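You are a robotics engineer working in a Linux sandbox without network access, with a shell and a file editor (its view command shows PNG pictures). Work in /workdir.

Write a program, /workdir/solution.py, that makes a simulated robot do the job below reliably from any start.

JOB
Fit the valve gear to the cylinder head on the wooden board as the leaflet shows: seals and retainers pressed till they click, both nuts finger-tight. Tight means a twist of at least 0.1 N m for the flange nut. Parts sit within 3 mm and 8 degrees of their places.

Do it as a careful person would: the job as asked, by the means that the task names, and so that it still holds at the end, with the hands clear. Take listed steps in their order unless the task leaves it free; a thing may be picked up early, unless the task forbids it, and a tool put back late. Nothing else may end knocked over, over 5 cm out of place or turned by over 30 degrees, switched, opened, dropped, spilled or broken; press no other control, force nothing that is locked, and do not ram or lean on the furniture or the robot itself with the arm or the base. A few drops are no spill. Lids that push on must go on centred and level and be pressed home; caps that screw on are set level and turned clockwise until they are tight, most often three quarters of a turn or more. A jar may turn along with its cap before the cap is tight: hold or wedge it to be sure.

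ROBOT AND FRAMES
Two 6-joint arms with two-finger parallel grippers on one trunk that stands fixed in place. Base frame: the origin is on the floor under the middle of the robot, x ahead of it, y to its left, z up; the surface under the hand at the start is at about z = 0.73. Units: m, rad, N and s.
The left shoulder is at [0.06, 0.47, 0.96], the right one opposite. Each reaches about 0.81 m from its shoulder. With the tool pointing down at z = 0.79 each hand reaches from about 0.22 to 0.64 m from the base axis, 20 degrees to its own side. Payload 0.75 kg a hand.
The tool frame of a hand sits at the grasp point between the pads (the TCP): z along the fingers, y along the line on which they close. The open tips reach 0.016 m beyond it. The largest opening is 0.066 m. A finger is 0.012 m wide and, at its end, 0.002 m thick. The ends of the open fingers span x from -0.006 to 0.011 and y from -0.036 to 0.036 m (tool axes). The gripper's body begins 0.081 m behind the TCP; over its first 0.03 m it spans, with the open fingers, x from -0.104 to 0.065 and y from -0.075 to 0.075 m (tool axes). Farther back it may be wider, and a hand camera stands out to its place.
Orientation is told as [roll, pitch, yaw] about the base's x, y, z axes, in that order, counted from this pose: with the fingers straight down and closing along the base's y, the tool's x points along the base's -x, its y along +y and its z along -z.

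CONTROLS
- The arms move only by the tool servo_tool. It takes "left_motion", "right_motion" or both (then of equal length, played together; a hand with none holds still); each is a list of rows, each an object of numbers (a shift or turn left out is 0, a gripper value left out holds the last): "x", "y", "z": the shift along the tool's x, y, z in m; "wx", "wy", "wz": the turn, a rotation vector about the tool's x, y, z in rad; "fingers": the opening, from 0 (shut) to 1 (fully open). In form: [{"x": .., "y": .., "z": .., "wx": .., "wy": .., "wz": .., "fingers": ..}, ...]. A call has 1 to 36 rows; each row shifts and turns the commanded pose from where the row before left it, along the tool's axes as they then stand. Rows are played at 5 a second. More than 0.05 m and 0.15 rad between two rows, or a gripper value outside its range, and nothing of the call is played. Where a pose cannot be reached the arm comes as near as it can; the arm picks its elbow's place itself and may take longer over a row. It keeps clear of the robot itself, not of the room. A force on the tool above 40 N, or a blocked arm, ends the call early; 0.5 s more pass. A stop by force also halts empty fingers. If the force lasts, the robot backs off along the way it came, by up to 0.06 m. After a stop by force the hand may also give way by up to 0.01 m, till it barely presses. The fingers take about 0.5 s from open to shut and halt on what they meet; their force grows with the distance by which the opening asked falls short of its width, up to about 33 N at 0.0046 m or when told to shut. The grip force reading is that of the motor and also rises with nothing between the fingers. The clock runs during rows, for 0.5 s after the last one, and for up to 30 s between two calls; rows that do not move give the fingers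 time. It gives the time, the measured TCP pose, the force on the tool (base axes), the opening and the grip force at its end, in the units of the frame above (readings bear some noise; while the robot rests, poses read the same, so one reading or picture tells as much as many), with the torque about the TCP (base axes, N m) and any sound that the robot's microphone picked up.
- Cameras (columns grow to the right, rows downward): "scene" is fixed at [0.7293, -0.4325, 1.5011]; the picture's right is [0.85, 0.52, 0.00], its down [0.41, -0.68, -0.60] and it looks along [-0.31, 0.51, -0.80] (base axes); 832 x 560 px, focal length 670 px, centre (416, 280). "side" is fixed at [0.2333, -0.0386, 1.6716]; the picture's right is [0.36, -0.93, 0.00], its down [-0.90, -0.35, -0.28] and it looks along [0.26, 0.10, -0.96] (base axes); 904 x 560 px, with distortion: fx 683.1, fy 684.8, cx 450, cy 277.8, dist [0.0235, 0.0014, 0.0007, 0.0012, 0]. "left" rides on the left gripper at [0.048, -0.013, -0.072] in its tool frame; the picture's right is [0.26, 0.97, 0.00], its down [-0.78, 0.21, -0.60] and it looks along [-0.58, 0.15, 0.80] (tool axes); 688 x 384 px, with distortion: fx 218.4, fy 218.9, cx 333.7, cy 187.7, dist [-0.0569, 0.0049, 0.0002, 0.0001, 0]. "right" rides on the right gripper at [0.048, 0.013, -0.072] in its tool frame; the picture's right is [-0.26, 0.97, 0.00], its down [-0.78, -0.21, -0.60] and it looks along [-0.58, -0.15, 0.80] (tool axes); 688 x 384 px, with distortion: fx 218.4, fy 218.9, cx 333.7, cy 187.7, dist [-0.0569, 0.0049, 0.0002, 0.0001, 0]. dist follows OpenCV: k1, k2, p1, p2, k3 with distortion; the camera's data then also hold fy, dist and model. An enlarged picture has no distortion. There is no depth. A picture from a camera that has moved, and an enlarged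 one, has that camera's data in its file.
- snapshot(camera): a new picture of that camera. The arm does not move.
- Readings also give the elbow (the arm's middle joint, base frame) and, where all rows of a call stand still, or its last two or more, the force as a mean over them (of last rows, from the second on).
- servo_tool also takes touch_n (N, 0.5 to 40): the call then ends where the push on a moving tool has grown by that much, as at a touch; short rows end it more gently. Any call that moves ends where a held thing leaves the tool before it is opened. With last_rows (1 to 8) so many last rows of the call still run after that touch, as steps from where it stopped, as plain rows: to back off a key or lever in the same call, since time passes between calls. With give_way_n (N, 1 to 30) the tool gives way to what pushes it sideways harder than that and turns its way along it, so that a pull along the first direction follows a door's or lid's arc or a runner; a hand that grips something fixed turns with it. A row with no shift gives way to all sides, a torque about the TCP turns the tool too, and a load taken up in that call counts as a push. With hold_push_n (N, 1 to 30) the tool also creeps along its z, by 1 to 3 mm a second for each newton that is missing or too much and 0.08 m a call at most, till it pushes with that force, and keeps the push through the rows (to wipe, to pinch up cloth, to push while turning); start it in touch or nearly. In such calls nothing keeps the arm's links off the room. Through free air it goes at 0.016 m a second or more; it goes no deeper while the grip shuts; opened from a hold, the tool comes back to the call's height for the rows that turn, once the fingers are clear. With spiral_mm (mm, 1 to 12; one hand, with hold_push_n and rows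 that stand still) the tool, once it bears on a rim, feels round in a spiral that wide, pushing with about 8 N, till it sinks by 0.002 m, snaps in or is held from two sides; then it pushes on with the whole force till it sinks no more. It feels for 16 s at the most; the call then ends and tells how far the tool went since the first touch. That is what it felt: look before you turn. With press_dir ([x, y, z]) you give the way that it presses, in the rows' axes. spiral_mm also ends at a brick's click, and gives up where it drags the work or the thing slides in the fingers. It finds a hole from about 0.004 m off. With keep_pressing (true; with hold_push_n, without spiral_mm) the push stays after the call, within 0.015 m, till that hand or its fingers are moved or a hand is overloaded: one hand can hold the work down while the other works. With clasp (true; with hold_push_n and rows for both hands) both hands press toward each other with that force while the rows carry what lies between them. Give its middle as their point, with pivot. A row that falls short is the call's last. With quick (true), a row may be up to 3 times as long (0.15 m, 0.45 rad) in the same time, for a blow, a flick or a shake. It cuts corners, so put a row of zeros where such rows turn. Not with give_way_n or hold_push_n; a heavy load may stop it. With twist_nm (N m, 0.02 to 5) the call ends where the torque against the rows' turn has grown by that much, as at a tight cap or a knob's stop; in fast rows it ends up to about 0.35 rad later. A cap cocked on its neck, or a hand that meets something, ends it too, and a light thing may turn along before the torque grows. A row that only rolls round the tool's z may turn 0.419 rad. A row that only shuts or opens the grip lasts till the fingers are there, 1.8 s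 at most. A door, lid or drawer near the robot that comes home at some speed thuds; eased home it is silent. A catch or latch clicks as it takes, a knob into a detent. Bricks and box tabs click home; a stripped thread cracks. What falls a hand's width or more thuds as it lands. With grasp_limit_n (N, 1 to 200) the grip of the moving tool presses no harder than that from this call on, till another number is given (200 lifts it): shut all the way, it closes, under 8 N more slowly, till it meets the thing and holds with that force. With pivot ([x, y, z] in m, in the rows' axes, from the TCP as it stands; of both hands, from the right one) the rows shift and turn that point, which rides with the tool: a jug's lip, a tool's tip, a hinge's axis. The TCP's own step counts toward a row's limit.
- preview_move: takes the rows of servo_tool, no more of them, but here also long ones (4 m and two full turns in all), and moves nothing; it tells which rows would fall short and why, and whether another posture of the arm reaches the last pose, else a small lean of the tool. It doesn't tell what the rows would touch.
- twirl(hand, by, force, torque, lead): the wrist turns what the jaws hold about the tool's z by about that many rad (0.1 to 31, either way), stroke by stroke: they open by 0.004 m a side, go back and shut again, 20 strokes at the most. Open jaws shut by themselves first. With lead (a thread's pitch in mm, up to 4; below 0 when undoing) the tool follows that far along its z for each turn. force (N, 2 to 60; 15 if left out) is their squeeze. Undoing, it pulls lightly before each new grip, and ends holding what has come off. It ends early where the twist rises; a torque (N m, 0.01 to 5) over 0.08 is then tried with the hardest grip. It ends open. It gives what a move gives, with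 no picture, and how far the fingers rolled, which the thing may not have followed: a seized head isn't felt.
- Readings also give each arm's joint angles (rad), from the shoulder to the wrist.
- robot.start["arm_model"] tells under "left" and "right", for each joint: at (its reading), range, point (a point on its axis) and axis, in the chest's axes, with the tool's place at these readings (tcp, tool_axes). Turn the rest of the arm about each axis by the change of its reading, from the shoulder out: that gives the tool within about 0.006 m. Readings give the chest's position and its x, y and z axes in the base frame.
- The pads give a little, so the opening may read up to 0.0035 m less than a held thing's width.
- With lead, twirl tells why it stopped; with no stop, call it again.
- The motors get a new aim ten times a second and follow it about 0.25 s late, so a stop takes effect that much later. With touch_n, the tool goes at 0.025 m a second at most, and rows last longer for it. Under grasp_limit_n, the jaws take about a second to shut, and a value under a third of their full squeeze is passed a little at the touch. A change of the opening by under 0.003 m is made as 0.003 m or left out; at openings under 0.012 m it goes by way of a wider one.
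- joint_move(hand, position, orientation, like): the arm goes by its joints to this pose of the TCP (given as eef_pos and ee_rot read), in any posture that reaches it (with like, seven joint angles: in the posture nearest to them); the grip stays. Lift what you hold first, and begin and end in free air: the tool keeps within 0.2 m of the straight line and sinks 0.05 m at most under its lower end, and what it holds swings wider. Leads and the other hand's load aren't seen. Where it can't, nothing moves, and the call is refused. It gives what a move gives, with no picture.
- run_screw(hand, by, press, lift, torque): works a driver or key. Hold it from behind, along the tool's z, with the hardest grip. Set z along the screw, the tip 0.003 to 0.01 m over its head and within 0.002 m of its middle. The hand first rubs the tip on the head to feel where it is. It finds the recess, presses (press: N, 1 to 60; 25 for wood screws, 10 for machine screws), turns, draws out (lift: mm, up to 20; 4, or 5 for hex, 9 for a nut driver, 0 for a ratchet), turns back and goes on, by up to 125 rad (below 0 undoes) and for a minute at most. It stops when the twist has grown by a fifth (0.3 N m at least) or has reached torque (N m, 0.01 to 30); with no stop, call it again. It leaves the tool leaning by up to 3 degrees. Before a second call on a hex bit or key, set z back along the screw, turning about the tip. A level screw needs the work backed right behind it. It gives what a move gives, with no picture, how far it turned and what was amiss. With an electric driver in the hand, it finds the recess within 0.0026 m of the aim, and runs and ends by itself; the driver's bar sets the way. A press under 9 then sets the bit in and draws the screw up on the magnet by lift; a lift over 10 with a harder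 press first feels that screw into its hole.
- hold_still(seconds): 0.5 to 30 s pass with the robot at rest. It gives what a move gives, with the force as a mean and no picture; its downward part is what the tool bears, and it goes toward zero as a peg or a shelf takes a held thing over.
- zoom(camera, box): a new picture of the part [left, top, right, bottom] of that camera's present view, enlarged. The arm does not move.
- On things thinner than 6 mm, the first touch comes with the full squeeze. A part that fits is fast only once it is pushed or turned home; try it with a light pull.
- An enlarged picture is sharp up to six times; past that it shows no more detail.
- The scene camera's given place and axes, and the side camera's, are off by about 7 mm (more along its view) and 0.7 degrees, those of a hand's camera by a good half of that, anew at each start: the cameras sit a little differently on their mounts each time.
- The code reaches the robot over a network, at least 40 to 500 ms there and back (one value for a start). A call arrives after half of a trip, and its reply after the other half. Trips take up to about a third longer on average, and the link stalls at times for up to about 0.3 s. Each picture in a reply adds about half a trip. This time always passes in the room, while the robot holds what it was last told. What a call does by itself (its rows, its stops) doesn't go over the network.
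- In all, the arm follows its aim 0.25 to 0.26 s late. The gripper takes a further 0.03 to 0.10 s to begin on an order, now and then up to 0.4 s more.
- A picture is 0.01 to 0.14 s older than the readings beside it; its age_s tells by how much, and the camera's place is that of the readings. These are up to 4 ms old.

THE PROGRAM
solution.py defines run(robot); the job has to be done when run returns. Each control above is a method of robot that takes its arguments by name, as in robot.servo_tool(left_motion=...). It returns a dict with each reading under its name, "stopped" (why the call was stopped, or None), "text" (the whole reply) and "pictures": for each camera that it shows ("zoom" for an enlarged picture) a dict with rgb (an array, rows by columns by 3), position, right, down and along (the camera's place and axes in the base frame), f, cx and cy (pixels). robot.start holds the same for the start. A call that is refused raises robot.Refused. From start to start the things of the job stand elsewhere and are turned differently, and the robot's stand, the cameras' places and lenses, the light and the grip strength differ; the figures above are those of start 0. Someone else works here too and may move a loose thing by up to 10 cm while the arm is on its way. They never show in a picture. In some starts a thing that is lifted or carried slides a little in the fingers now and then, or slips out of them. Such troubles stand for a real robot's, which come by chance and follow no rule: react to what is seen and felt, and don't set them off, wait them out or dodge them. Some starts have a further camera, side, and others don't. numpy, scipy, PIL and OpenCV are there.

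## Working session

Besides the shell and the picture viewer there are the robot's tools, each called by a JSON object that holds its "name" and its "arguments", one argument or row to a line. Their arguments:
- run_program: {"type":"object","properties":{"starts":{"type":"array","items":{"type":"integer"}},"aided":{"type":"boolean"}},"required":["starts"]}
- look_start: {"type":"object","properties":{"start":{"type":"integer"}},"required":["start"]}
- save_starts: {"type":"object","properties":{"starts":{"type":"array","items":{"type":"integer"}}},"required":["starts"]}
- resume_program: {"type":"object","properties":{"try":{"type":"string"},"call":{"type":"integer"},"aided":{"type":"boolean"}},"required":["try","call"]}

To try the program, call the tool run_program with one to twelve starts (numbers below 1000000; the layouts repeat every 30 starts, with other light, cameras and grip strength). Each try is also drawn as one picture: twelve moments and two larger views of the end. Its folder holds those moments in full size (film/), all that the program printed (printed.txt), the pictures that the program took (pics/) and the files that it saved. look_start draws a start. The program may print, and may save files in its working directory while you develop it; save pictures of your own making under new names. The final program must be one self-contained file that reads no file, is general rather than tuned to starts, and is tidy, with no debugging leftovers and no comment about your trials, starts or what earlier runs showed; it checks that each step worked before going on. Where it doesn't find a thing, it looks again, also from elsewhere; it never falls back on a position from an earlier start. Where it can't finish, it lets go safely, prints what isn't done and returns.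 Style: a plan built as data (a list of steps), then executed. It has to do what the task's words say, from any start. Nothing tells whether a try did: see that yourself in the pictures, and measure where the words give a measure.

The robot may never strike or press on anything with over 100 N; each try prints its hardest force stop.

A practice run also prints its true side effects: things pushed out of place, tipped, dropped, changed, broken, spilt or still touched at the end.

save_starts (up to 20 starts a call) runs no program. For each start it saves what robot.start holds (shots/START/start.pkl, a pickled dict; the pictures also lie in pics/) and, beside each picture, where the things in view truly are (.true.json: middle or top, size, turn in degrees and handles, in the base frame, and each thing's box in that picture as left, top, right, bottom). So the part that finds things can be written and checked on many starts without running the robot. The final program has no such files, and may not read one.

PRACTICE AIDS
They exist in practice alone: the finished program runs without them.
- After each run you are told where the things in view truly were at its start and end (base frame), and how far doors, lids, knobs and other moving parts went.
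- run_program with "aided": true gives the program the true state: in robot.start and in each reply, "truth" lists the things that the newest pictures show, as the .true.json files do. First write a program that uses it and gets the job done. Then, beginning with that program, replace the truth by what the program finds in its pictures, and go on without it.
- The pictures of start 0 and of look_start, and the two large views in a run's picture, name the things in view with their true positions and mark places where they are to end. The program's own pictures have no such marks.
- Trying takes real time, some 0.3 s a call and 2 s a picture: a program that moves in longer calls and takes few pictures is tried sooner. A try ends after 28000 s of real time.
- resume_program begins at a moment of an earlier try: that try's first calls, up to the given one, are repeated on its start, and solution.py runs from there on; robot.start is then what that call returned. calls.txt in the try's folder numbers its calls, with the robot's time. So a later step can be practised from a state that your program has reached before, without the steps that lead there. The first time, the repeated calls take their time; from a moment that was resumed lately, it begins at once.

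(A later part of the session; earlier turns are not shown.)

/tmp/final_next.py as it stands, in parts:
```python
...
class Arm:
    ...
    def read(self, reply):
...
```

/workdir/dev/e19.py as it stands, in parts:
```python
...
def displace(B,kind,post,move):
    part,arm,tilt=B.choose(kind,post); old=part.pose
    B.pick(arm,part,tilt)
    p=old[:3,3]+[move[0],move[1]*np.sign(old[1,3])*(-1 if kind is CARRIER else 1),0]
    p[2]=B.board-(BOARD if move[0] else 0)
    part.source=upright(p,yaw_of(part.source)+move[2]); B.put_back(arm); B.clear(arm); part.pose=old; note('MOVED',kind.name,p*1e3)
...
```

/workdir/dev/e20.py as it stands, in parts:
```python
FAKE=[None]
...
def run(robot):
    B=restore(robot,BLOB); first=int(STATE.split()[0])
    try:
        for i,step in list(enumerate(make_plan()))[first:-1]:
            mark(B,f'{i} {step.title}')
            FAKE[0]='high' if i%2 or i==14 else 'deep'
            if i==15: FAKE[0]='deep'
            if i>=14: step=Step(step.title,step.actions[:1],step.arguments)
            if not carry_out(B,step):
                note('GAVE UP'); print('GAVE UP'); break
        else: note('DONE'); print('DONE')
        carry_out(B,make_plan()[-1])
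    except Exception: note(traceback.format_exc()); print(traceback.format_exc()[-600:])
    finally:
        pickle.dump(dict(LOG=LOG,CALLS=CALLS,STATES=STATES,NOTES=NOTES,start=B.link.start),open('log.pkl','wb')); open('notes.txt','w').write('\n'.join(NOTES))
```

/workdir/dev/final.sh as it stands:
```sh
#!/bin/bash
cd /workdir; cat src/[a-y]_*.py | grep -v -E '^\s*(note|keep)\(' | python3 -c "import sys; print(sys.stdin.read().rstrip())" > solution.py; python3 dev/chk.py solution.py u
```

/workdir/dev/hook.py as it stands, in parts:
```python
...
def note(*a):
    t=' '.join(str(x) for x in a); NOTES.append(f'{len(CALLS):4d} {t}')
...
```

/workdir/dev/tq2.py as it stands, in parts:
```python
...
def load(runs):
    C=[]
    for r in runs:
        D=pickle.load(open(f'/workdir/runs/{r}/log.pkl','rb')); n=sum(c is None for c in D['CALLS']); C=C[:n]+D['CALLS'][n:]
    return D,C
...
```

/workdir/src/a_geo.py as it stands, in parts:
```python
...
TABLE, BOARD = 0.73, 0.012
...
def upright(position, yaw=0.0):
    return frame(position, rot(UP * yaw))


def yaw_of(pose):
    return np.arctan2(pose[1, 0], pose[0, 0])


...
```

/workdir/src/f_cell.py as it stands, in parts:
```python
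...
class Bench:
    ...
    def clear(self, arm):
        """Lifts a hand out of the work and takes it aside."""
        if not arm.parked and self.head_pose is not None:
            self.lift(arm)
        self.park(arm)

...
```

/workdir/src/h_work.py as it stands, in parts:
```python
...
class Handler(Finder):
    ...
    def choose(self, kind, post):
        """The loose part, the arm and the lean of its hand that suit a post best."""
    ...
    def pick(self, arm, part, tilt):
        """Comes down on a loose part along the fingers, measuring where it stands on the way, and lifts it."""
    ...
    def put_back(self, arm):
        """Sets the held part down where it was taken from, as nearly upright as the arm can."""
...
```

```bash
cd /workdir/dev; cat > t56.py <<'E'
from lib import *
np.set_printoptions(precision=3,suppress=True,linewidth=200)
D=pickle.load(open(f'/workdir/runs/036_start26/log.pkl','rb'))
C=D['CALLS']
for i in range(103,114):
    n,kw,r=C[i]
    print(i+1,n,len(kw.get('left_motion',[])),r.get('t'),np.array(r.get('left_eef_pos',[0])),np.array(r.get('left_ee_rot',[0])),r.get('left_contact_force'),r.get('left_grip_width'),r.get('stopped'))
n,kw,r=C[109]
for row in kw['left_motion']: print({k:round(v,4) for k,v in row.items()})
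for i,c in enumerate(C):
    if c and c[0]=='servo_tool':
        for a in('left','right'):
            f=np.linalg.norm(c[2][a+'_contact_force'])
            if f>30: print(i+1,a,f)
E
python3 t56.py; cat /workdir/runs/036_start26/calls.txt | sed -n 108,112p; ls /workdir/runs/036_start26
```

```text
104 servo_tool 1 231.4 [0.561 0.019 0.855] [ 0.026 -0.506 -1.152] [8.5, -6.1, 3.3] 0.0266 None
105 servo_tool 1 232.2 [0.56  0.019 0.85 ] [ 0.026 -0.504 -1.152] [8.3, -7.0, 2.9] 0.0266 None
106 servo_tool 2 233.2 [0.56  0.019 0.85 ] [ 0.024 -0.504 -1.152] [7.5, -5.5, 2.5] 0.0266 None
107 servo_tool 4 234.6 [0.559 0.019 0.851] [ 0.023 -0.501 -1.154] [-21.3, 16.0, 0.0] 0.0266 None
108 servo_tool 6 236.3 [0.56  0.02  0.926] [ 0.03  -0.506 -1.152] [-22.5, 17.5, -4.2] 0.0266 None
109 zoom 0 None [0] [0] None None None
110 servo_tool 23 239.8 [0.496 0.114 0.924] [ 0.022 -0.485 -1.782] [-9.2, 5.2, -3.0] 0.0 stopped in row 11 (left hand): the held thing left the tool; the commanded pose is now the measured one
111 servo_tool 2 240.8 [0.496 0.114 0.924] [ 0.022 -0.485 -1.782] [-5.9, 3.0, -1.8] 0.0 None
112 servo_tool 2 241.9 [0.496 0.114 0.924] [ 0.023 -0.485 -1.784] [-8.4, 5.0, -2.4] 0.033 None
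113 servo_tool 4 243.3 [0.497 0.114 0.922] [ 0.026 -0.485 -1.785] [1.2, 0.1, 4.4] 0.033 None
114 servo_tool 21 248.3 [0.497 0.055 0.966] [ 0.012 -0.257 -0.801] [21.8, -21.2, 4.9] 0.0659 None
{'x': -0.0, 'y': -0.0, 'z': -0.0, 'wx': -0.0, 'wy': -0.0, 'wz': 0.0}
{'x': -0.0121, 'y': 0.0011, 'z': -0.028, 'wx': -0.0078, 'wy': -0.0341, 'wz': 0.0212}
{'x': 0.0054, 'y': 0.0002, 'z': -0.002, 'wx': 0.0164, 'wy': 0.0093, 'wz': 0.0349}
{'x': 0.0089, 'y': -0.0004, 'z': -0.0033, 'wx': 0.0268, 'wy': 0.0127, 'wz': 0.0549}
{'x': 0.0119, 'y': -0.002, 'z': -0.0045, 'wx': 0.0361, 'wy': 0.0124, 'wz': 0.0705}
{'x': 0.0141, 'y': -0.0046, 'z': -0.0055, 'wx': 0.0429, 'wy': 0.0085, 'wz': 0.0806}
{'x': 0.0149, 'y': -0.0077, 'z': -0.0059, 'wx': 0.046, 'wy': 0.002, 'wz': 0.0847}
{'x': 0.0142, 'y': -0.0105, 'z': -0.0059, 'wx': 0.0449, 'wy': -0.0053, 'wz': 0.0831}
{'x': 0.0122, 'y': -0.0123, 'z': -0.0052, 'wx': 0.0398, 'wy': -0.0112, 'wz': 0.076}
{'x': 0.0094, 'y': -0.0124, 'z': -0.0042, 'wx': 0.0319, 'wy': -0.0142, 'wz': 0.0642}
{'x': 0.0063, 'y': -0.0105, 'z': -0.003, 'wx': 0.0228, 'wy': -0.0135, 'wz': 0.0487}
{'x': 0.0035, 'y': -0.007, 'z': -0.0018, 'wx': 0.0134, 'wy': -0.0096, 'wz': 0.0303}
{'x': 0.0011, 'y': -0.0025, 'z': -0.0006, 'wx': 0.0044, 'wy': -0.0034, 'wz': 0.0103}
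{'x': 0.0209, 'y': -0.0028, 'z': 0.0366, 'wx': 0.0316, 'wy': 0.0086, 'wz': -0.02}
{'x': 0.0096, 'y': -0.0005, 'z': 0.0173, 'wx': 0.0001, 'wy': 0.0001, 'wz': -0.0}
{'x': 0.0096, 'y': -0.0005, 'z': 0.0173, 'wx': 0.0001, 'wy': 0.0001, 'wz': -0.0}
{'x': 0.0096, 'y': -0.0005, 'z': 0.0173, 'wx': 0.0001, 'wy': 0.0001, 'wz': -0.0}
{'x': 0.0096, 'y': -0.0005, 'z': 0.0173, 'wx': 0.0001, 'wy': 0.0001, 'wz': -0.0}
{'x': 0.0096, 'y': -0.0005, 'z': 0.0173, 'wx': 0.0001, 'wy': 0.0001, 'wz': -0.0}
{'x': 0.0019, 'y': -0.0001, 'z': 0.0035, 'wx': 0.0, 'wy': 0.0, 'wz': -0.0}
{'x': 0.0019, 'y': -0.0001, 'z': 0.0035, 'wx': 0.0, 'wy': 0.0, 'wz': -0.0}
{'x': 0.0019, 'y': -0.0001, 'z': 0.0035, 'wx': 0.0, 'wy': 0.0, 'wz': -0.0}
{'x': 0.0}
114 left 30.800811677616547
220 left 30.42236019772299
276 left 30.257230540814536
336 left 30.260700586734604
392 left 30.504098085339287
108 236.3 s servo_tool
109 236.4 s zoom
110 239.8 s servo_tool
111 240.8 s servo_tool
112 241.9 s servo_tool
calls.txt
film
film.png
log.pkl
notes.txt
pics
printed.txt
solution.py
```

```bash
cd /workdir; cat dev/e19.py; cat dev/rs.py; cat dev/mk.sh; cat dev/e18.py; cat src/g_parts.py
```

```text
MOVES={5:(-0.08,-0.03,0),7:(-0.10,0.0,0),9:(-0.10,0.03,0),11:(0.0,0.085,0),13:(-0.19,0.03,0.7),14:(-0.08,0.0,0.3)}
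def displace(B,kind,post,move):
    part,arm,tilt=B.choose(kind,post); old=part.pose
    B.pick(arm,part,tilt)
    p=old[:3,3]+[move[0],move[1]*np.sign(old[1,3])*(-1 if kind is CARRIER else 1),0]
    p[2]=B.board-(BOARD if move[0] else 0)
    part.source=upright(p,yaw_of(part.source)+move[2]); B.put_back(arm); B.clear(arm); part.pose=old; note('MOVED',kind.name,p*1e3)
def run(robot):
    B=restore(robot,BLOB); first=int(STATE.split()[0])
    try:
        for i,step in list(enumerate(make_plan()))[first:]:
            mark(B,f'{i} {step.title}')
            if i in MOVES: B.setbacks=[]; displace(B,*step.arguments,MOVES[i])
            if i>=14: step=Step(step.title,step.actions[:1],step.arguments)
            if not carry_out(B,step):
                note('GAVE UP'); print('GAVE UP'); carry_out(B,make_plan()[-1]); break
        else: note('DONE'); print('DONE')
    except Exception: note(traceback.format_exc()); print(traceback.format_exc()[-600:])
    finally:
        pickle.dump(dict(LOG=LOG,CALLS=CALLS,STATES=STATES,NOTES=NOTES,start=B.link.start),open('log.pkl','wb')); open('notes.txt','w').write('\n'.join(NOTES))
# rs.py RUN STEPNO eN : build solution.py resuming from a marked state; prints the call number
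import sys,pickle,base64,zlib,subprocess
D=pickle.load(open(f'/workdir/runs/{sys.argv[1]}/log.pkl','rb')); name=[k for k in D['STATES'] if k.split()[0]==sys.argv[2]][0]; st=D['STATES'][name]; start=dict(D['start'])
start['pictures']={k:dict(p,rgb=p['rgb'] if isinstance(p['rgb'],tuple) else p['rgb'].shape) for k,p in start['pictures'].items()}
subprocess.run(['/workdir/dev/mk.sh',sys.argv[3]])
open('/workdir/solution.py','a').write('\nSTATE=%r\nBLOB=%r\n'%(name,base64.b64encode(zlib.compress(pickle.dumps((st,start))))))
print(name,'call',st['call'])
#!/bin/bash
cd /workdir; cat src/[a-y]_*.py dev/hook.py dev/$1.py > solution.py; python3 dev/chk.py solution.py $2
def run(robot):
    if 'BLOB' in globals(): B=restore(robot,BLOB); first=int(STATE.split()[0])
    else: B=Fitter(Spy(robot)); first=0
    try:
        for i,step in list(enumerate(make_plan()))[first:globals().get('LAST')]:
            mark(B,f'{i} {step.title}')
            if not carry_out(B,step):
                note('GAVE UP'); print('GAVE UP'); carry_out(B,make_plan()[-1]); break
        else: note('DONE'); print('DONE')
    except Exception: note(traceback.format_exc()); print(traceback.format_exc()[-600:])
    finally:
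        pickle.dump(dict(LOG=LOG,CALLS=CALLS,STATES=STATES,NOTES=NOTES,start=B.link.start),open('log.pkl','wb')); open('notes.txt','w').write('\n'.join(NOTES))
# ---------------------------------------------------------------- finding things

class Finder(Bench):
    """Finds the head, the errors of the arms' readings, and the parts."""

    def search_head(self, look):
        """Searches a picture of the table for the rim of the head, and enlarges each likely place. Gives the best find."""
        corner, counts, step = TABLE_MIDDLE - [0.28, 0.45, 0], (340, 600), 0.0015
        yaws, finds = np.arange(0, 360, 8) * DEG, []
        scores = sweep(look(TABLE_MIDDLE, 1.0), self.head.flat, yaws, corner, counts, step)
        for i, j in summits(scores.max(0), 3, 20):
            guess = upright(corner + [i * step, j * step, 0], yaws[scores[:, i, j].argmax()])
            view = look(carry(guess, self.head.middle), 0.085)
            for quarter in range(0, 360, 90):
                guesses = [guess @ upright([0, 0, 0], (quarter + turn) * DEG) for turn in (-8, -4, 0, 4, 8)]
                finds.append(locate([view], self.head, guesses, 0.02, [0.015] * 3 + [0.05] * 3, 0.0012, best=2))
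            note('search', [round(f[0], 2) for f in finds[-4:]])
            if max(finds, key=sureness)[0] > 0.55:
                break
        return max(finds, key=sureness)

    def likely_heads(self):
        """Where the head may stand: where it stood, then what each camera finds with the arms in one place after another."""
        if self.head_pose is not None:
            yield self.head_pose
        fixed = [partial(self.fixed_view, name) for name in ('scene', 'side') if name in self.link.start['pictures']]
        for arm in [None] + self.arms:
            looks = fixed
            if arm is not None and (q := self.station(arm, TABLE_MIDDLE, *STATIONS[0])) is not None:
                for each in self.arms:
                    self.clear(each)
                arm.move(arm.swing(q))
                looks = [arm.look] + looks
            for look in looks:
                score, pose = self.search_head(look)
                if score > 0.25:
                    yield upright(np.r_[pose[:2, 3], TABLE_MIDDLE[2]], yaw_of(pose))

    def find_head(self):
        """Makes sure from close by where the head stands and which way round."""
        for guess in self.likely_heads():
            self.move_head(guess)
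            for arm in sorted(self.arms, key=lambda arm: (arm.load is not None, arm.parked)):
                q = self.station(arm, carry(guess, self.head.middle), *STATIONS[0])
                if q is not None:
                    self.travel(arm, arm.tool(q), None if arm.load else WIDE)
                    _, score, pose = self.scan_head(arm, True, (0, np.pi))
                    note('find head', round(score, 2), difference(pose, self.head_pose) * 1e3)
                    if score > 0.42:
                        return self.move_head(upright(pose[:3, 3], yaw_of(pose)))
        raise Trouble('the cylinder head was not found')

    def fixed_view(self, name, point, radius):
        picture = self.link.zoom(name, camera_frame(self.link.start['pictures'][name]), point, radius)
        return View(picture, camera_frame(picture))

    def scan_head(self, arm, wide, turns=(0,)):
        """Looks for the whole head near where it is thought to be. Gives the view, how sure the find is, and its pose."""
        middle = carry(self.head_pose, self.head.middle)
        view = self.view(arm, middle, 0.075, self.head)
        sight = unit(middle - view.eye)
        side = unit(np.cross(UP, sight))
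        steps, spread = (-1, 0, 1) if wide else (0,), [0.015] * 3 + [0.06] * 3
        finds = [refine([view], self.head, self.head_pose, self.head_pose, spread)]
        for turn in turns:
            pose = self.head_pose @ upright([0, 0, 0], turn)
            guesses = [shifted(turned(pose, middle, 0.07 * (a * sight + b * side + c * np.cross(sight, side))), d * 0.011 * sight)
                       for a, b, c, d in grid(steps, steps, steps, (-1, 0, 1))]
            finds.append(locate([view], self.head, guesses, 0.035 if wide else 0.012, spread, 0.0012, best=5))
        return view, *max(finds, key=sureness)

    def adjust(self, sightings, rough):
        """Fits both arms' errors and the head's pose to the sightings of the head. Gives how badly each of them fits."""
        size, rough = len(Arm.DOUBT), np.r_[rough[:2, 3], TABLE_MIDDLE[2], yaw_of(rough)]
        doubt = np.r_[Arm.DOUBT, Arm.DOUBT, 0.03, 0.03, 0.01, 0.1]
        middle = frame(self.head.middle)

        def misfits(x):
            x = x * doubt
            head = upright(rough[:3] + x[-4:-1], rough[3] + x[-1]) @ middle
            rows = [difference(self.arms[k].camera(q, x[k * size:(k + 1) * size]) @ seen @ middle, head)
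                    for k, q, seen in sightings]
            return np.array(rows) / ([0.00015] * 3 + [0.0012] * 3)

        x = np.r_[self.arms[0].errors, self.arms[1].errors, self.head_pose[:3, 3] - rough[:3], 0] / doubt
        x = least_squares(lambda x: np.r_[misfits(x).ravel(), x], x, method='lm', xtol=1e-4, ftol=1e-4).x
        for k, arm in enumerate(self.arms):
            arm.errors = (x * doubt)[k * size:(k + 1) * size]
        self.head_pose = upright(rough[:3] + (x * doubt)[-4:-1], rough[3] + x[-1] * doubt[-1])
        return np.abs(misfits(x)).max(1)

    def calibrate(self):
        """Each hand looks at the head from several sides, which shows the errors of its readings."""
        rough, sightings = self.head_pose, []
        for k, arm in enumerate(self.arms):
            arm.errors, count = np.zeros(len(Arm.DOUBT)), 0
            self.clear(self.arms[1 - k])
            for station in STATIONS:
                q = self.station(arm, carry(self.head_pose, self.head.middle), *station)
                if q is not None:
                    arm.move(arm.swing(q), opening=WIDE)
                    view, score, pose = self.scan_head(arm, count < 3)
                    if score > 0.4:
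                        sightings.append((k, arm.q, inverse(view.pose) @ pose))
                        misfits, count = self.adjust(sightings, rough), count + 1
                        note('cal', k, round(score, 2), round(misfits.max(), 1))
                        if misfits.max() > 15:
                            del sightings[misfits.argmax()]
                            misfits, count = self.adjust(sightings, rough), count - 1
            if count < 4:
                raise Trouble(f'the {arm.name} hand saw the head from too few sides')
        self.board = self.head_pose[2, 3] - Head.HEIGHT * MM

    def sight_head(self, arm, point):
        """Measures the head's pose anew from this hand's camera."""
        view = self.view(arm, point, 0.05, self.head)
        spread = [0.002] * 3 + [0.005, 0.005, 0.02]
        score, pose = refine([view], self.head, self.head_pose, self.head_pose, spread, (8, 6, 4, 3, 2, 2))
        if score < 0.5:
            guesses = [self.head_pose @ upright([0, 0, 0], turn * DEG) for turn in (-6, -3, 0, 3, 6)]
            score, pose = max((score, pose), locate([view], self.head, guesses, 0.012, spread, 0.0008, True, 5), key=sureness)
        keep('head', view, shape=self.head, fit=pose, score=score, prior=self.head_pose, screens=view.screens)
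        note('head', round(score, 2), difference(pose, self.head_pose) * 1e3)
        if score < 0.35:
            raise Trouble('the head is not where it was')
        self.move_head(upright(pose[:3, 3], yaw_of(pose)))

    def find_fingers(self, index):
        """Measures where a hand's fingertips are in its camera."""
        arm, steps = self.arms[index], []
        for offset in SURVEY[0] + SURVEY[1]:
            if not steps and self.overlook(arm, offset) is not None:
                for opening in (0.045, 0.016):
                    arm.set_fingers(opening)
                    view, fingers = arm.look(carry(arm.tool(), [0, 0, 0.005]), 0.028), Fingers(arm.width)
                    view.pose = inverse(arm.tool()) @ view.pose
                    guesses = [frame(UP * depth) for depth in (-0.003, 0, 0.003)]
                    _, pose = locate([view], fingers, guesses, 0.007, [0.001] * 3 + [0.004] * 3, 0.0004, True)
                    score, pose = refine([view], fingers, pose, np.eye(4), [0.002] * 3 + [0.004] * 3, (4, 3, 2, 2))
                    note('fingers', round(score, 2), difference(pose, np.eye(4)) * 1e3)
                    if score > 0.4:
                        steps.append(difference(pose, np.eye(4)))
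        if not steps:
            raise Trouble(f'the {arm.name} hand\'s fingers are not seen')
        arm.grip = arm.grip @ nudged(np.eye(4), np.mean(steps, 0))

    def overlook(self, arm, offset):
        """Takes a hand as nearly above a place beside the head as it comes. Gives the place."""
        middle = np.r_[self.head_pose[:2, 3] + np.multiply(offset, [1, np.sign(arm.shoulder[1])]), self.board]
        heading = arm.heading_to(middle) * 0.7
        for back in np.arange(0.03, 0.2, 0.02):
            q = arm.posture(frame(middle + rot(UP * heading) @ [-back, 0, 0.16], leaning(heading, 6 * DEG)))
            if q is not None and q[2] > 0.6:
                self.travel(arm, arm.tool(q), WIDE)
                return middle
        return None

    def levels(self, kind):
        """The heights at which a loose part may stand: in its place, elsewhere on the board, or on the table."""
        return sorted({self.board + kind.stand * MM, self.board, self.board - BOARD}, reverse=True)

    def spot(self, view, kind, middle, level):
        """What looks like parts of a kind that stand on a level round a point."""
        shape, step, counts = kind.shape, 0.0008, (380, 380)
        corner = np.r_[middle[:2] - step * counts[0] / 2, level]
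        yaws = np.arange(0, shape.period, 0.2 * 0.012 / shape.radius) if kind in (NUT, CARRIER) else np.zeros(1)
        scores = sweep(view, shape.top, yaws, corner, counts, step)
        colours = kind.likeness(view.flattened(corner + UP * shape.height * 0.8, counts, step))
        colours = cv2.blur(colours, (int(kind.width * 0.7 * MM / step) | 1,) * 2)
        found = []
        for i, j in summits(scores.max(0) * (0.1 + colours), 5, 6):
            place = corner + [i * step, j * step, 0]
            if np.hypot(*(place - self.head_pose[:3, 3])[:2]) > 0.06 and view.shows(place[None] + shape.middle)[0]:
                turns = kind.turns if kind in (INNER, OUTER) else [yaws[scores[:, i, j].argmax()]]
                guesses, spread = [upright(place, yaw) for yaw in turns], [0.002, 0.002, 0.0005, 0.002, 0.002, 0.2]
                score, pose = max((refine([view], shape, guess, guess, spread, (4, 3, 2, 2)) for guess in guesses), key=sureness)
                score *= min(1, 0.2 + 2 * float(colours[i, j]))
                found.append(Part(kind, upright(np.r_[pose[:2, 3], level], yaw_of(pose)), score))
        return [part for part in found if part.score > 0.3]

    def allot(self, finds, wanted):
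        """Gives each wanted part a place of its own, so that all of them together suit the pictures best."""
        rated = []
        for part in sum(finds, []):
            views = sum(any(other.kind is part.kind and np.linalg.norm((other.pose - part.pose)[:3, 3]) < 0.004
                            for other in find) for find in finds)
            doubts = sum(apart(pose, part.pose) < 0.01 for pose, *_ in self.setbacks)
            if all(apart(part.pose, other.pose) > 0.012 for other in self.parts):
                rated.append(Part(part.kind, part.pose, part.score + 0.08 * (min(views, 3) - 1) - 0.08 * doubts))
        places = []
        for part in sorted(rated, key=lambda part: -part.score):
            place = next((place for place in places if apart(place[0].pose, part.pose) < 0.012), None)
            places.append([part]) if place is None else place.append(part)
        table = [[next((part for part in place if part.kind is kind), None) for place in places] for kind in wanted]
        rows, columns = linear_sum_assignment([[-part.score if part else 0 for part in row] for row in table])
        return [table[i][j] for i, j in zip(rows, columns) if table[i][j]]

    def survey(self):
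        """Looks for the parts that are not yet found, first beside the head and then farther round it."""
        wanted = [kind for kind in KINDS for _ in range(kind.count - len(self.known(kind)))]
        finds = []
        for offsets in SURVEY:
            for arm in sorted(self.arms, key=lambda arm: arm.parked):
                for offset in offsets:
                    if (middle := self.overlook(arm, offset)) is not None:
                        view = arm.look(middle, 0.12)
                        view.screens = [(Fingers(arm.width), arm.tool())]
                        keep('over', view)
                        finds.append([part for kind in KINDS if kind in wanted
                                      for level in self.levels(kind)[:None if self.surveyed else 1]
                                      for part in self.spot(view, kind, middle, level)])
            chosen = self.allot(finds, wanted)
            note('parts', [(p.kind.name[:2] + p.kind.name[-2:], *np.round(p.pose[:3, 3] * 1e3).astype(int).tolist(), round(p.score, 2)) for p in chosen])
            if sum(part.score > 0.45 for part in chosen) == len(wanted):
                break
        self.parts, self.surveyed = self.parts + chosen, True
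```

```bash
cd /workdir; python3 - <<'E'
s=open('dev/e20.py').read()
head,tail=s.split('def run(robot):')
head+='''def displace(B,kind,post,to):
    part,arm,tilt=B.choose(kind,post); old=part.pose
    B.pick(arm,part,tilt)
    p=old[:3,3]+([-0.07,0,0] if to=='table' else [0.095,0.085,0] if old[1,3]>0 else [0.04,-0.1,0])
    p[2]=B.board-(BOARD if to=='table' else 0)
    part.source=upright(p,yaw_of(part.source)); B.put_back(arm); B.clear(arm); part.pose=old; note('MOVED',kind.name,p*1e3)
'''
tail=tail.replace("""            FAKE[0]='high' if i%2 or i==14 else 'deep'
            if i==15: FAKE[0]='deep'
""","""            FAKE[0]={9:'deep',10:'deep',11:'high',12:'deep',13:'high',14:'high',15:'deep'}.get(i)
            if i in (3,4): B.setbacks=[]; displace(B,*step.arguments,'board' if i==3 else 'table')
""")
open('dev/e21.py','w').write(head+'def run(robot):'+tail)
E
python3 dev/rs.py 029_start26 3 e21; tail -22 dev/e21.py
```

```text
3 fit spring seat 1 of 2 call 56
Fitter.thread=thread
def displace(B,kind,post,to):
    part,arm,tilt=B.choose(kind,post); old=part.pose
    B.pick(arm,part,tilt)
    p=old[:3,3]+([-0.07,0,0] if to=='table' else [0.095,0.085,0] if old[1,3]>0 else [0.04,-0.1,0])
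    p[2]=B.board-(BOARD if to=='table' else 0)
    part.source=upright(p,yaw_of(part.source)); B.put_back(arm); B.clear(arm); part.pose=old; note('MOVED',kind.name,p*1e3)
def run(robot):
    B=restore(robot,BLOB); first=int(STATE.split()[0])
    try:
        for i,step in list(enumerate(make_plan()))[first:-1]:
            mark(B,f'{i} {step.title}')
            FAKE[0]={9:'deep',10:'deep',11:'high',12:'deep',13:'high',14:'high',15:'deep'}.get(i)
            if i in (3,4): B.setbacks=[]; displace(B,*step.arguments,'board' if i==3 else 'table')
            if i>=14: step=Step(step.title,step.actions[:1],step.arguments)
            if not carry_out(B,step):
                note('GAVE UP'); print('GAVE UP'); break
        else: note('DONE'); print('DONE')
        carry_out(B,make_plan()[-1])
    except Exception: note(traceback.format_exc()); print(traceback.format_exc()[-600:])
    finally:
        pickle.dump(dict(LOG=LOG,CALLS=CALLS,STATES=STATES,NOTES=NOTES,start=B.link.start),open('log.pkl','wb')); open('notes.txt','w').write('\n'.join(NOTES))
```

{"name": "resume_program", "arguments": {
  "try": "029_start26",
  "call": 56
}}

```text
start 26: the program ran to its end; ended at 1488 s after 845 calls; force stops 0; side effects: none; picture: runs/038_start26/film.png
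truly, at the start (base frame, m): spring seat middle [0.479, 0.127, 0.752], turned -90.0 degrees; inner valve spring middle [0.536, 0.127, 0.759], turned -90.0 degrees; outer valve spring middle [0.536, 0.18, 0.759], turned -90.0 degrees; spring seat middle [0.479, -0.097, 0.752], turned -90.0 degrees; inner valve spring middle [0.536, -0.097, 0.759], turned -90.0 degrees; outer valve spring middle [0.536, -0.15, 0.759], turned -90.0 degrees; rocker carrier middle [0.595, -0.168, 0.751], turned -90.0 degrees; stem seal middle [0.479, 0.175, 0.748], turned -90.0 degrees; spring retainer middle [0.597, 0.123, 0.748], turned -90.0 degrees; flange nut middle [0.479, 0.22, 0.748], turned -90.0 degrees; stem seal middle [0.479, -0.145, 0.748], turned -90.0 degrees; spring retainer middle [0.597, -0.093, 0.748], turned -90.0 degrees; flange nut middle [0.479, -0.19, 0.748], turned -90.0 degrees; lapped cylinder head middle [0.541, 0.016, 0.806], turned -90.0 degrees; parts board middle [0.539, 0.015, 0.742], turned -90.0 degrees; float bowl middle [0.482, -0.27, 0.752], turned -90.0 degrees
truly, at the end (base frame, m): spring seat middle [0.562, 0.016, 0.8], turned -49.0 degrees; inner valve spring middle [0.562, 0.016, 0.817], turned -83.0 degrees; outer valve spring middle [0.561, 0.017, 0.817], turned -38.0 degrees; spring seat middle [0.514, 0.016, 0.8], turned -43.0 degrees; inner valve spring middle [0.515, 0.016, 0.817], turned -120.0 degrees; outer valve spring middle [0.516, 0.016, 0.817], turned -169.0 degrees; rocker carrier middle [0.538, 0.015, 0.847], turned -90.0 degrees; stem seal middle [0.562, 0.016, 0.814], turned -143.0 degrees; spring retainer middle [0.514, 0.016, 0.835], turned -51.0 degrees; flange nut middle [0.538, 0.048, 0.87], turned -133.0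 degrees; stem seal middle [0.514, 0.016, 0.814], turned -165.0 degrees; spring retainer middle [0.562, 0.016, 0.835], turned -119.0 degrees; flange nut middle [0.539, -0.016, 0.87], turned -105.0 degrees; jet baffle middle [0.467, -0.34, 0.735], turned -90.0 degrees; float bowl middle [0.482, -0.27, 0.752], turned -90.0 degrees; bowl nut middle [0.527, -0.335, 0.737], turned -90.0 degrees
fit spring seat 1 of 2: the spring seat is not where it was seen
fit spring seat 2 of 2: the spring seat is not where it was seen
fit spring seat 2 of 2: the spring seat is not where it was seen
fit outer spring 1 of 2: fake deep
fit outer spring 2 of 2: fake deep
fit retainer 1 of 2: fake high
fit retainer 2 of 2: fake deep
fit rocker carrier 1 of 1: fake high
fit flange nut 1 of 2: fake high
fit flange nut 2 of 2: fake deep
DONE
```

```bash
cd /workdir; grep -E "MARK|FAKE|TROUBLE|STOP| down |on post|GAVE|MOVED|HEARD| hold " runs/038_start26/notes.txt | cut -c1-150 | head -130
```

```text
  56 MARK 3 fit spring seat 1 of 2
  95 hold 0.74 0.0266 [ 3.4  0.  12.2] [-1.7  0.2  0.4 -1.2 -3.9  1.8]
  98 hold 0.71 0.0266 [ 3.3  0.1 12.5] [-0.2  0.1  0.3 -1.2 -4.7 -1.8]
 115 MOVED spring seat [572.9 209.2 741.4]
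 119 TROUBLE the spring seat is not where it was seen
 148 hold 0.68 0.0112 [ 7.4 -0.  18.6] [ -1.9   1.7   0.7  -2.1   4.7 -11.1]
 151 hold 0.62 0.0112 [ 7.2  0.1 19.2] [-0.3  0.1  0.6 -1.8 -7.2 -0.1]
 169 hold 0.57 0.0112 [ 6.9  0.1 19.3] [ -0.2   0.    0.2 -10.1 -21.1   4.4]
 169 down True [24.4 -0.3  9. ] lag 5.9
 173 on post 0.73 [24.5 -0.3 -0.5] [-17.  -10.5]
 173 MARK 4 fit spring seat 2 of 2
 188 hold 0.73 0.0266 [ 4.3 -0.1 12.8] [-0.7 -1.   0.4  2.2 -5.1 -0.3]
 191 hold 0.7 0.0266 [ 4.2 -0.1 12.9] [-0.1 -0.   0.2 -1.8  4.  -5.4]
 207 MOVED spring seat [405.5 -99.4 729.4]
 211 TROUBLE the spring seat is not where it was seen
 245 TROUBLE the spring seat is not where it was seen
 290 hold 0.54 0.0115 [ 9.   0.  17.3] [-1.2 -0.9 -0.  -2.2 -3.4  1.1]
 293 hold 0.6 0.0115 [ 8.9  0.  17.4] [-0.1  0.   0.1  1.3 -2.4 -0.1]
 312 hold 0.48 0.0115 [ 9.   0.  17.2] [ 0.1 -0.  -0.2 -2.5  1.5  1. ]
 312 down True [-23.6  -0.    8.6] lag 0.3
 316 on post 0.66 [-23.9  -0.1  -0.3] [ -8.1 -23.9]
 316 MARK 5 fit stem seal 1 of 2
 327 hold 0.55 0.0118 [ 9.   0.2 19.7] [ -0.9  -0.8  -0.1  -4.8 -19.6   3.2]
 330 hold 0.56 0.0115 [ 8.7  0.1 20. ] [ -0.3  -0.    0.3   5.4 -11.2  -2.9]
 348 hold 0.47 0.0115 [ 8.6  0.1 20.2] [-0.2 -0.   0.2  3.9 -6.7 -2.7]
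 348 down True [23.8  0.2 15.1] lag 5.8
 352 on post 0.6 [24.4 -0.1 10.7] [ -2.9 -12.2]
 363 HEARD snap
 366 MARK 6 fit stem seal 2 of 2
 382 hold 0.41 0.0115 [ 9.4  0.1 20.3] [ 0.4 -0.6 -0.1 -0.7  4.8  0.5]
 385 hold 0.48 0.0115 [ 9.   0.  20.8] [ -0.4  -0.    0.6  -0.9 -22.2   0.9]
 400 hold 0.44 0.0112 [ 8.6 -0.3 21.1] [ -0.3  -0.3   0.3  15.  -18.2  -8.6]
 400 down True [-23.7   0.1  15.4] lag 2.0
 404 on post 0.57 [-24.   -0.4  11.3] [ 8.8 -9. ]
 414 HEARD snap
 417 MARK 7 fit inner spring 1 of 2
 431 hold 0.61 0.0173 [16.1 -0.3 33.1] [ -1.7  -0.4   0.1  -3.2  -2.4 -17.8]
 434 hold 0.65 0.0173 [16.  -0.2 33.3] [ -0.1   0.    0.2 -12.9   0.2 -23.5]
 453 hold 0.59 0.0173 [16.  -0.2 33.3] [ 0.   0.   0.  -3.   2.6 -2.1]
 453 down True [23.1  0.6  2.7] lag 1.7
 457 on post 0.62 [23.7  0.3  1.6] [2.1 2.7]
 457 MARK 8 fit inner spring 2 of 2
 472 hold 0.6 0.0173 [15.1 -0.2 34.8] [-1.3 -0.4  0.6 10.9  1.5  5.9]
 475 hold 0.67 0.017 [15.1 -0.2 34.8] [-0.   0.   0.   2.1  1.   8.4]
 497 hold 0.52 0.017 [14.9 -0.2 34.9] [ -0.1   0.    0.1 -13.8  -1.3 -16.4]
 497 down True [-24.2   1.2   3. ] lag 1.0
 501 on post 0.51 [-24.1   0.7   2. ] [-5.3 -2.6]
 501 MARK 9 fit outer spring 1 of 2
 517 hold 0.55 0.0259 [17.  -0.6 33.4] [-1.1  1.6  0.3 17.4 -2.4  5.9]
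 520 hold 0.59 0.0259 [16.9 -0.4 33.7] [ -0.1   0.2   0.3 -17.7  -0.6 -27.7]
 534 FAKE deep 17.380020299770372 True
 534 TROUBLE fake deep
 542 on post 0.49 [23.6  0.2  1.3] [-8.2 -3.2]
 542 MARK 10 fit outer spring 2 of 2
 561 hold 0.55 0.0259 [16.8 -0.5 32.6] [ 0.  -0.7 -0.3 20.4 -2.7  3.1]
 564 hold 0.58 0.0259 [16.6 -0.5 32.9] [-0.2 -0.   0.3 -0.3 -4.5  1.5]
 577 FAKE deep 17.005479745152098 True
 577 TROUBLE fake deep
 585 on post 0.5 [-23.2  -0.1   2.6] [-9.2 -6.7]
 585 MARK 11 fit retainer 1 of 2
 598 hold 0.61 0.025 [ 7.5  0.  19.7] [-1.2 -0.4  0.1  2.  -1.2  1.6]
 601 hold 0.59 0.025 [ 7.5  0.  19.8] [-0.  -0.   0.1 -2.   1.4 -3.9]
 610 FAKE high 38.14195093202433 False
 610 TROUBLE fake high
 614 hold 0.58 0.025 [ 7.3  0.1 20. ] [ -0.2   0.1   0.2  -4.5 -10.2  -2.2]
 639 hold 0.58 0.0259 [ 8.5 -0.1 18.6] [-0.1 -0.3  0.3  1.3  0.8 -1.6]
 642 hold 0.58 0.0259 [ 8.5 -0.1 18.6] [ 0.  -0.   0.  -0.7  0.7 -0.4]
 654 hold 0.58 0.0259 [ 8.2 -0.2 18.6] [ -0.3  -0.1   0.1   7.2 -16.3  -5.6]
 654 down True [24.   0.  33.7] lag -0.9
 658 on post 0.65 [24.4  0.2 32.2] [-1.6  3.7]
 670 HEARD snap
 673 MARK 12 fit retainer 2 of 2
 687 hold 0.62 0.025 [ 7.6 -0.  20.5] [-0.9 -0.1  0.1  1.6 -1.  -1. ]
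 690 hold 0.59 0.025 [ 8.9  0.  22.6] [ 1.3  0.   2.1 -0.6 41.  -0.3]
 698 FAKE deep 32.70005923458097 True
 698 TROUBLE fake deep
 706 on post 0.66 [-24.   -0.1  32. ] [2.  0.8]
 720 HEARD snap
 723 MARK 13 fit rocker carrier 1 of 1
 738 hold 0.72 0.0176 [-7.3 -0.3 33.6] [-0.  -0.8  0.3  0.7  0.3  9.1]
 741 hold 0.75 0.0176 [-7.4 -0.4 33.9] [-0.1 -0.1  0.2  2.1  0.2 -2.2]
 748 FAKE high 64.10314615572443 False
 748 TROUBLE fake high
 752 hold 0.77 0.0176 [-7.5 -0.4 33.9] [-0.1 -0.   0.1  0.5 -0.3 -2.4]
 779 hold 0.73 0.0176 [-8.6 -0.4 33.5] [ 0.  -0.3  0.2  5.8 -1.2  9.4]
 782 hold 0.73 0.0176 [-8.8 -0.5 33.8] [-0.2 -0.1  0.2  2.3 -0.4 -2.5]
 800 hold 0.75 0.0176 [-9.1 -0.5 33.5] [ -0.3  -0.   -0.3   3.  -14.6  -8.6]
 800 down True [-1.1 -0.4 41.9] lag -8.0
 804 on post 0.66 [-0.7  0.  39.7] [ 3.4 -0.4]
 804 MARK 14 fit flange nut 1 of 2
 817 hold 0.63 0.0131 [ 7.7  0.1 20.9] [-1.2 -0.8  0.1 -4.1 -0.3 -1.1]
 820 hold 0.66 0.0131 [ 7.7  0.1 21.1] [-0.1  0.   0.2  1.1  1.8 -0.9]
 825 FAKE high 70.36614132763563 False
 825 TROUBLE fake high
 829 hold 0.67 0.0131 [ 7.6  0.1 21.1] [-0.   0.   0.  -2.2 -2.  -1.1]
 855 hold 0.67 0.0134 [10.8 -0.1 19.2] [  0.5  -0.6  -0.8 -18.9  11.2 -41.2]
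 858 hold 0.7 0.0134 [10.8 -0.  19.3] [-0.   0.1  0.1 -1.  -0.4  4.3]
 864 hold 0.73 0.0134 [10.3 -0.  19.5] [ -0.4  -0.    0.2   5.8 -34.7   4.8]
 864 down True [ 0.5 31.9 66.7] lag -0.1
 868 on post 0.73 [ 0.4 31.7 65.5] [0.  1.3]
 868 MARK 15 fit flange nut 2 of 2
 880 hold 0.63 0.0131 [ 7.2  0.  21.7] [-0.8  0.1  0.4  2.6  2.7  8.8]
 883 hold 0.61 0.0131 [ 7.6  0.  22.5] [ 0.4  0.   0.8 -5.2 25.5 -5.7]
 891 FAKE deep 65.40812546488961 True
 891 TROUBLE fake deep
 899 on post 0.71 [  0.6 -32.   65.5] [1.2 1.9]
```

```bash
cd /workdir; ls -ld --time-style=full-iso runs/03[6-8]* runs/038_start26/* | cut -c30-; cat > dev/t57.py <<'E'
import glob,re,numpy as np
for f in sorted(glob.glob('/workdir/runs/0[23]*/notes.txt')):
    L=open(f).read().split('\n'); n=0; ev=[]; step=''
    for i,l in enumerate(L):
        if 'MARK' in l: step=l.split('MARK')[1].strip()[:18]
        if ' hold ' in l and i and ' bring ' in L[i-1]:
            m=re.findall(r'\[([^\]]*)\]',l); d=np.array(m[1].split(),float); n+=1
            if np.linalg.norm(d[:3])>1.2: ev.append((step,d[:3].tolist()))
        if 'STOP' in l and 'held thing' in l: ev.append((step,'OUT'))
    if n: print(f.split('/')[3],n,ev)
E
python3 dev/t57.py; for f in runs/031*/printed.txt; do echo $f; cat $f; done | cut -c1-200
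```

```text
4096 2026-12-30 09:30:47.794000897 +0000 runs/036_start26
4096 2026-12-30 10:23:24.270116264 +0000 runs/037_start26
4096 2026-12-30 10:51:59.686178961 +0000 runs/038_start26
9594 1970-01-01 00:00:00.000000000 +0000 runs/038_start26/calls.txt
4096 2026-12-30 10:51:59.378178950 +0000 runs/038_start26/film
1664 1970-01-01 00:00:00.000000000 +0000 runs/038_start26/film.png
0090 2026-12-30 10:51:27.858177798 +0000 runs/038_start26/log.pkl
9880 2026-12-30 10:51:27.859366272 +0000 runs/038_start26/notes.txt
0480 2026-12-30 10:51:24.006777942 +0000 runs/038_start26/pics
 435 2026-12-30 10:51:24.590177678 +0000 runs/038_start26/printed.txt
6709 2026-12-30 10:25:40.071328997 +0000 runs/038_start26/solution.py
025_start10 13 []
025_start11 13 []
025_start13 11 [('13 fit rocker carr', 'OUT')]
025_start4 14 [('4 fit spring seat ', [0.7, -0.1, 1.9]), ('10 fit outer sprin', [7.0, -0.8, 6.2])]
025_start6 13 []
025_start7 13 []
025_start8 13 [('10 fit outer sprin', 'OUT')]
025_start9 13 []
026_start13 3 [('13 fit rocker carr', 'OUT'), ('13 fit rocker carr', [-0.8, -0.3, 1.1])]
028_start13 16 [('13 fit rocker carr', [-0.9, -0.3, 1.2]), ('13 fit rocker carr', [-0.7, -0.4, 1.0]), ('13 fit rocker carr', [-0.8, -0.3, 1.1]), ('13 fit rocker carr', [-0.9, -0.4, 1.2])]
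028_start14 13 [('13 fit rocker carr', [-0.8, -0.2, 1.0])]
028_start15 13 []
028_start16 13 []
028_start17 14 []
028_start18 13 [('8 fit inner spring', [0.7, 0.2, 1.0])]
028_start19 13 [('13 fit rocker carr', [-0.8, -0.1, 1.2])]
028_start20 13 []
028_start21 13 []
028_start22 13 []
029_start13 13 []
029_start22 13 []
029_start23 13 []
029_start25 13 [('8 fit inner spring', [1.3, -0.1, -0.2])]
029_start26 13 [('10 fit outer sprin', [1.8, 0.4, 1.9])]
029_start27 13 []
030_start23 11 []
036_start26 2 [('3 fit spring seat ', 'OUT')]
037_start26 9 []
038_start26 16 [('12 fit retainer 2 ', [1.3, 0.0, 2.1])]
runs/031_start1031/printed.txt
The valve gear is fitted.
runs/031_start20472/printed.txt
The valve gear is fitted.
runs/031_start28/printed.txt
The valve gear is fitted.
runs/031_start29/printed.txt
fit inner spring 1 of 2: the left arm was stopped: stopped in row 4 (left hand): the force on the tool passed its limit at 40 N (the readings are from after the stop); the commanded pose is now the me
fit inner spring 1 of 2: the left arm was stopped: stopped in row 8 (left hand): the force on the tool passed its limit at 40 N (the readings are from after the stop); the commanded pose is now the me
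fit inner spring 2 of 2: the inner spring is not where it was seen
fit inner spring 2 of 2: the inner spring is not where it was seen
fit inner spring 2 of 2: the inner spring is not where it was seen
fit inner spring 2 of 2: the inner spring is not where it was seen
fit inner spring 2 of 2: the inner spring is not where it was seen
fit inner spring 2 of 2: the inner spring is not where it was seen
Not done: fit inner spring 2 of 2, fit outer spring 1 of 2, fit outer spring 2 of 2, fit retainer 1 of 2, fit retainer 2 of 2, fit rocker carrier 1 of 1, fit flange nut 1 of 2, fit flange nut 2 of 2
runs/031_start3363/printed.txt
The valve gear is fitted.
runs/031_start48214/printed.txt
The valve gear is fitted.
runs/031_start577/printed.txt
The valve gear is fitted.
runs/031_start60938/printed.txt
fit stem seal 1 of 2: out of the left arm's reach
The valve gear is fitted.
runs/031_start7129/printed.txt
The valve gear is fitted.
runs/031_start812345/printed.txt
The valve gear is fitted.
```

```bash
cd /workdir; dev/final.sh; cp solution.py /tmp/final_039.py; rm -rf /tmp/src_039; cp -r src /tmp/src_039; wc -l solution.py; grep -n -E "note\(|keep\(|open\(|pickle|BLOB|truth" solution.py; diff /tmp/final_031.py solution.py; sed -n 1,40p solution.py
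```

```text
unused globals ['run']
unused attrs ['field', 'run', 'misfits']
1683 solution.py
8c8
< from dataclasses import dataclass
---
> from dataclasses import dataclass, replace
846a847
>     slide: float = 1.2  # how far above its release it may stick and still slide home by itself
871c872,873
<             2, (0.28, 0.08, 0.1), width=27.7, corner=-3.5, release=9, seated=0, stand=8)
---
>             2, (0.28, 0.08, 0.1), width=27.7, corner=-4.3, release=9, seated=0, stand=8, ahead=1.2)
> FLAT_SEAT = replace(SEAT, width=13.1, corner=1.6, ahead=1.0)  # off its peg, it can only be taken by its collar
876c878
<              2, (-0.24, -0.065, -0.4), width=18.8, corner=20, release=3.3, seated=1.8)
---
>              2, (-0.24, -0.065, -0.4), width=18.8, corner=20, release=3.3, seated=1.8, slide=15)
878c880
<              2, (0.11, 0.01, -0.6), width=27, corner=20, release=3.3, seated=1.8)
---
>              2, (0.11, 0.01, -0.6), width=27, corner=20, release=3.3, seated=1.8, slide=15)
930a933,935
>     def known(self, kind):
>         return [part for part in self.parts if part.kind.name == kind.name]
> 
994a1000,1002
>     def lift(self, arm):
>         arm.move(arm.line(arm.tool(self.aloft(arm, arm.tool(arm.aim)))))
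> 
998c1006
<             arm.move(arm.line(arm.tool(self.aloft(arm, arm.tool(arm.aim)))))
---
>             self.lift(arm)
1227c1235
<         wanted = [kind for kind in KINDS for _ in range(kind.count - sum(part.kind is kind for part in self.parts))]
---
>         wanted = [kind for kind in KINDS for _ in range(kind.count - len(self.known(kind)))]
1281c1289
<         return next((part for part in self.parts if part.kind is kind and part.post == post), None)
---
>         return next((part for part in self.known(kind) if part.post == post), None)
1289c1297
<         if sum(part.kind is kind for part in self.parts) < kind.count:
---
>         if len(self.known(kind)) < kind.count:
1293,1294c1301,1302
<             loose = [part for part in self.parts if part.kind is kind and part.post is None
<                      and np.linalg.norm(part.pose[:3, 3] - arm.shoulder) < 0.8]
---
>             loose = [part for part in self.known(kind)
>                      if part.post is None and np.linalg.norm(part.pose[:3, 3] - arm.shoulder) < 0.8]
1341a1350,1352
>             if kind is SEAT and pose[2, 3] < self.board + kind.stand * MM / 2:
>                 part.kind = FLAT_SEAT
>                 return self.pick(arm, part, tilt)
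1384a1396,1401
>     def is_threaded(self, arm):
>         """Whether the held part is so far down its post that it may be let go."""
>         part, pose = arm.load, arm.tool() @ arm.load.held
>         return (part.post is not None and self.level_of(pose) < part.kind.release + part.kind.slide
>                 and apart(pose, frame(self.place_of(part.post, 0))) < 0.008)
> 
1398a1416,1417
>         self.lift(arm)
>         self.check_hold(arm)
1457c1476
<                 if not self.holds(arm):
---
>                 if not self.holds(arm) or self.is_threaded(arm):
1532,1533c1551
<             pose = arm.tool() @ part.held
<             if self.level_of(pose) < kind.release + 1.2:
---
>             if self.is_threaded(arm):
1535c1553
<             start = min(self.level_of(pose), kind.entry) + 4
---
>             start = min(self.level_of(arm.tool() @ part.held), kind.entry) + 4
"""Fits the valve gear to the cylinder head: seats, seals, springs, retainers, rocker carrier and flange nuts.

Things are found by fitting models of their edges to pictures. The hands' cameras first look at the head from
several sides, which shows the errors of the arms' readings. Each part is then picked up, measured in the fingers,
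lowered along its post and looked at again. Seals and retainers are pressed till a click is heard, and the nuts are
turned till they stay behind the twisting fingers.
"""
from dataclasses import dataclass, replace
from functools import lru_cache, partial

import cv2
import numpy as np
from scipy.optimize import least_squares, linear_sum_assignment
from scipy.spatial import ConvexHull
from scipy.spatial.transform import Rotation

MM = 1e-3
DEG = np.pi / 180
UP = np.array([0.0, 0.0, 1.0])
FINGERS_DOWN = np.diag([-1.0, 1.0, -1.0])
TABLE, BOARD = 0.73, 0.012
WIDE = 0.066
STILL = {'x': 0.0}


class Trouble(Exception):
    """A step did not work out."""


# ---------------------------------------------------------------- geometry

def rot(vector):
    return cv2.Rodrigues(np.array(vector, float))[0]


def rotvec(matrix):
    return Rotation.from_matrix(matrix).as_rotvec()


def unit(v):
```

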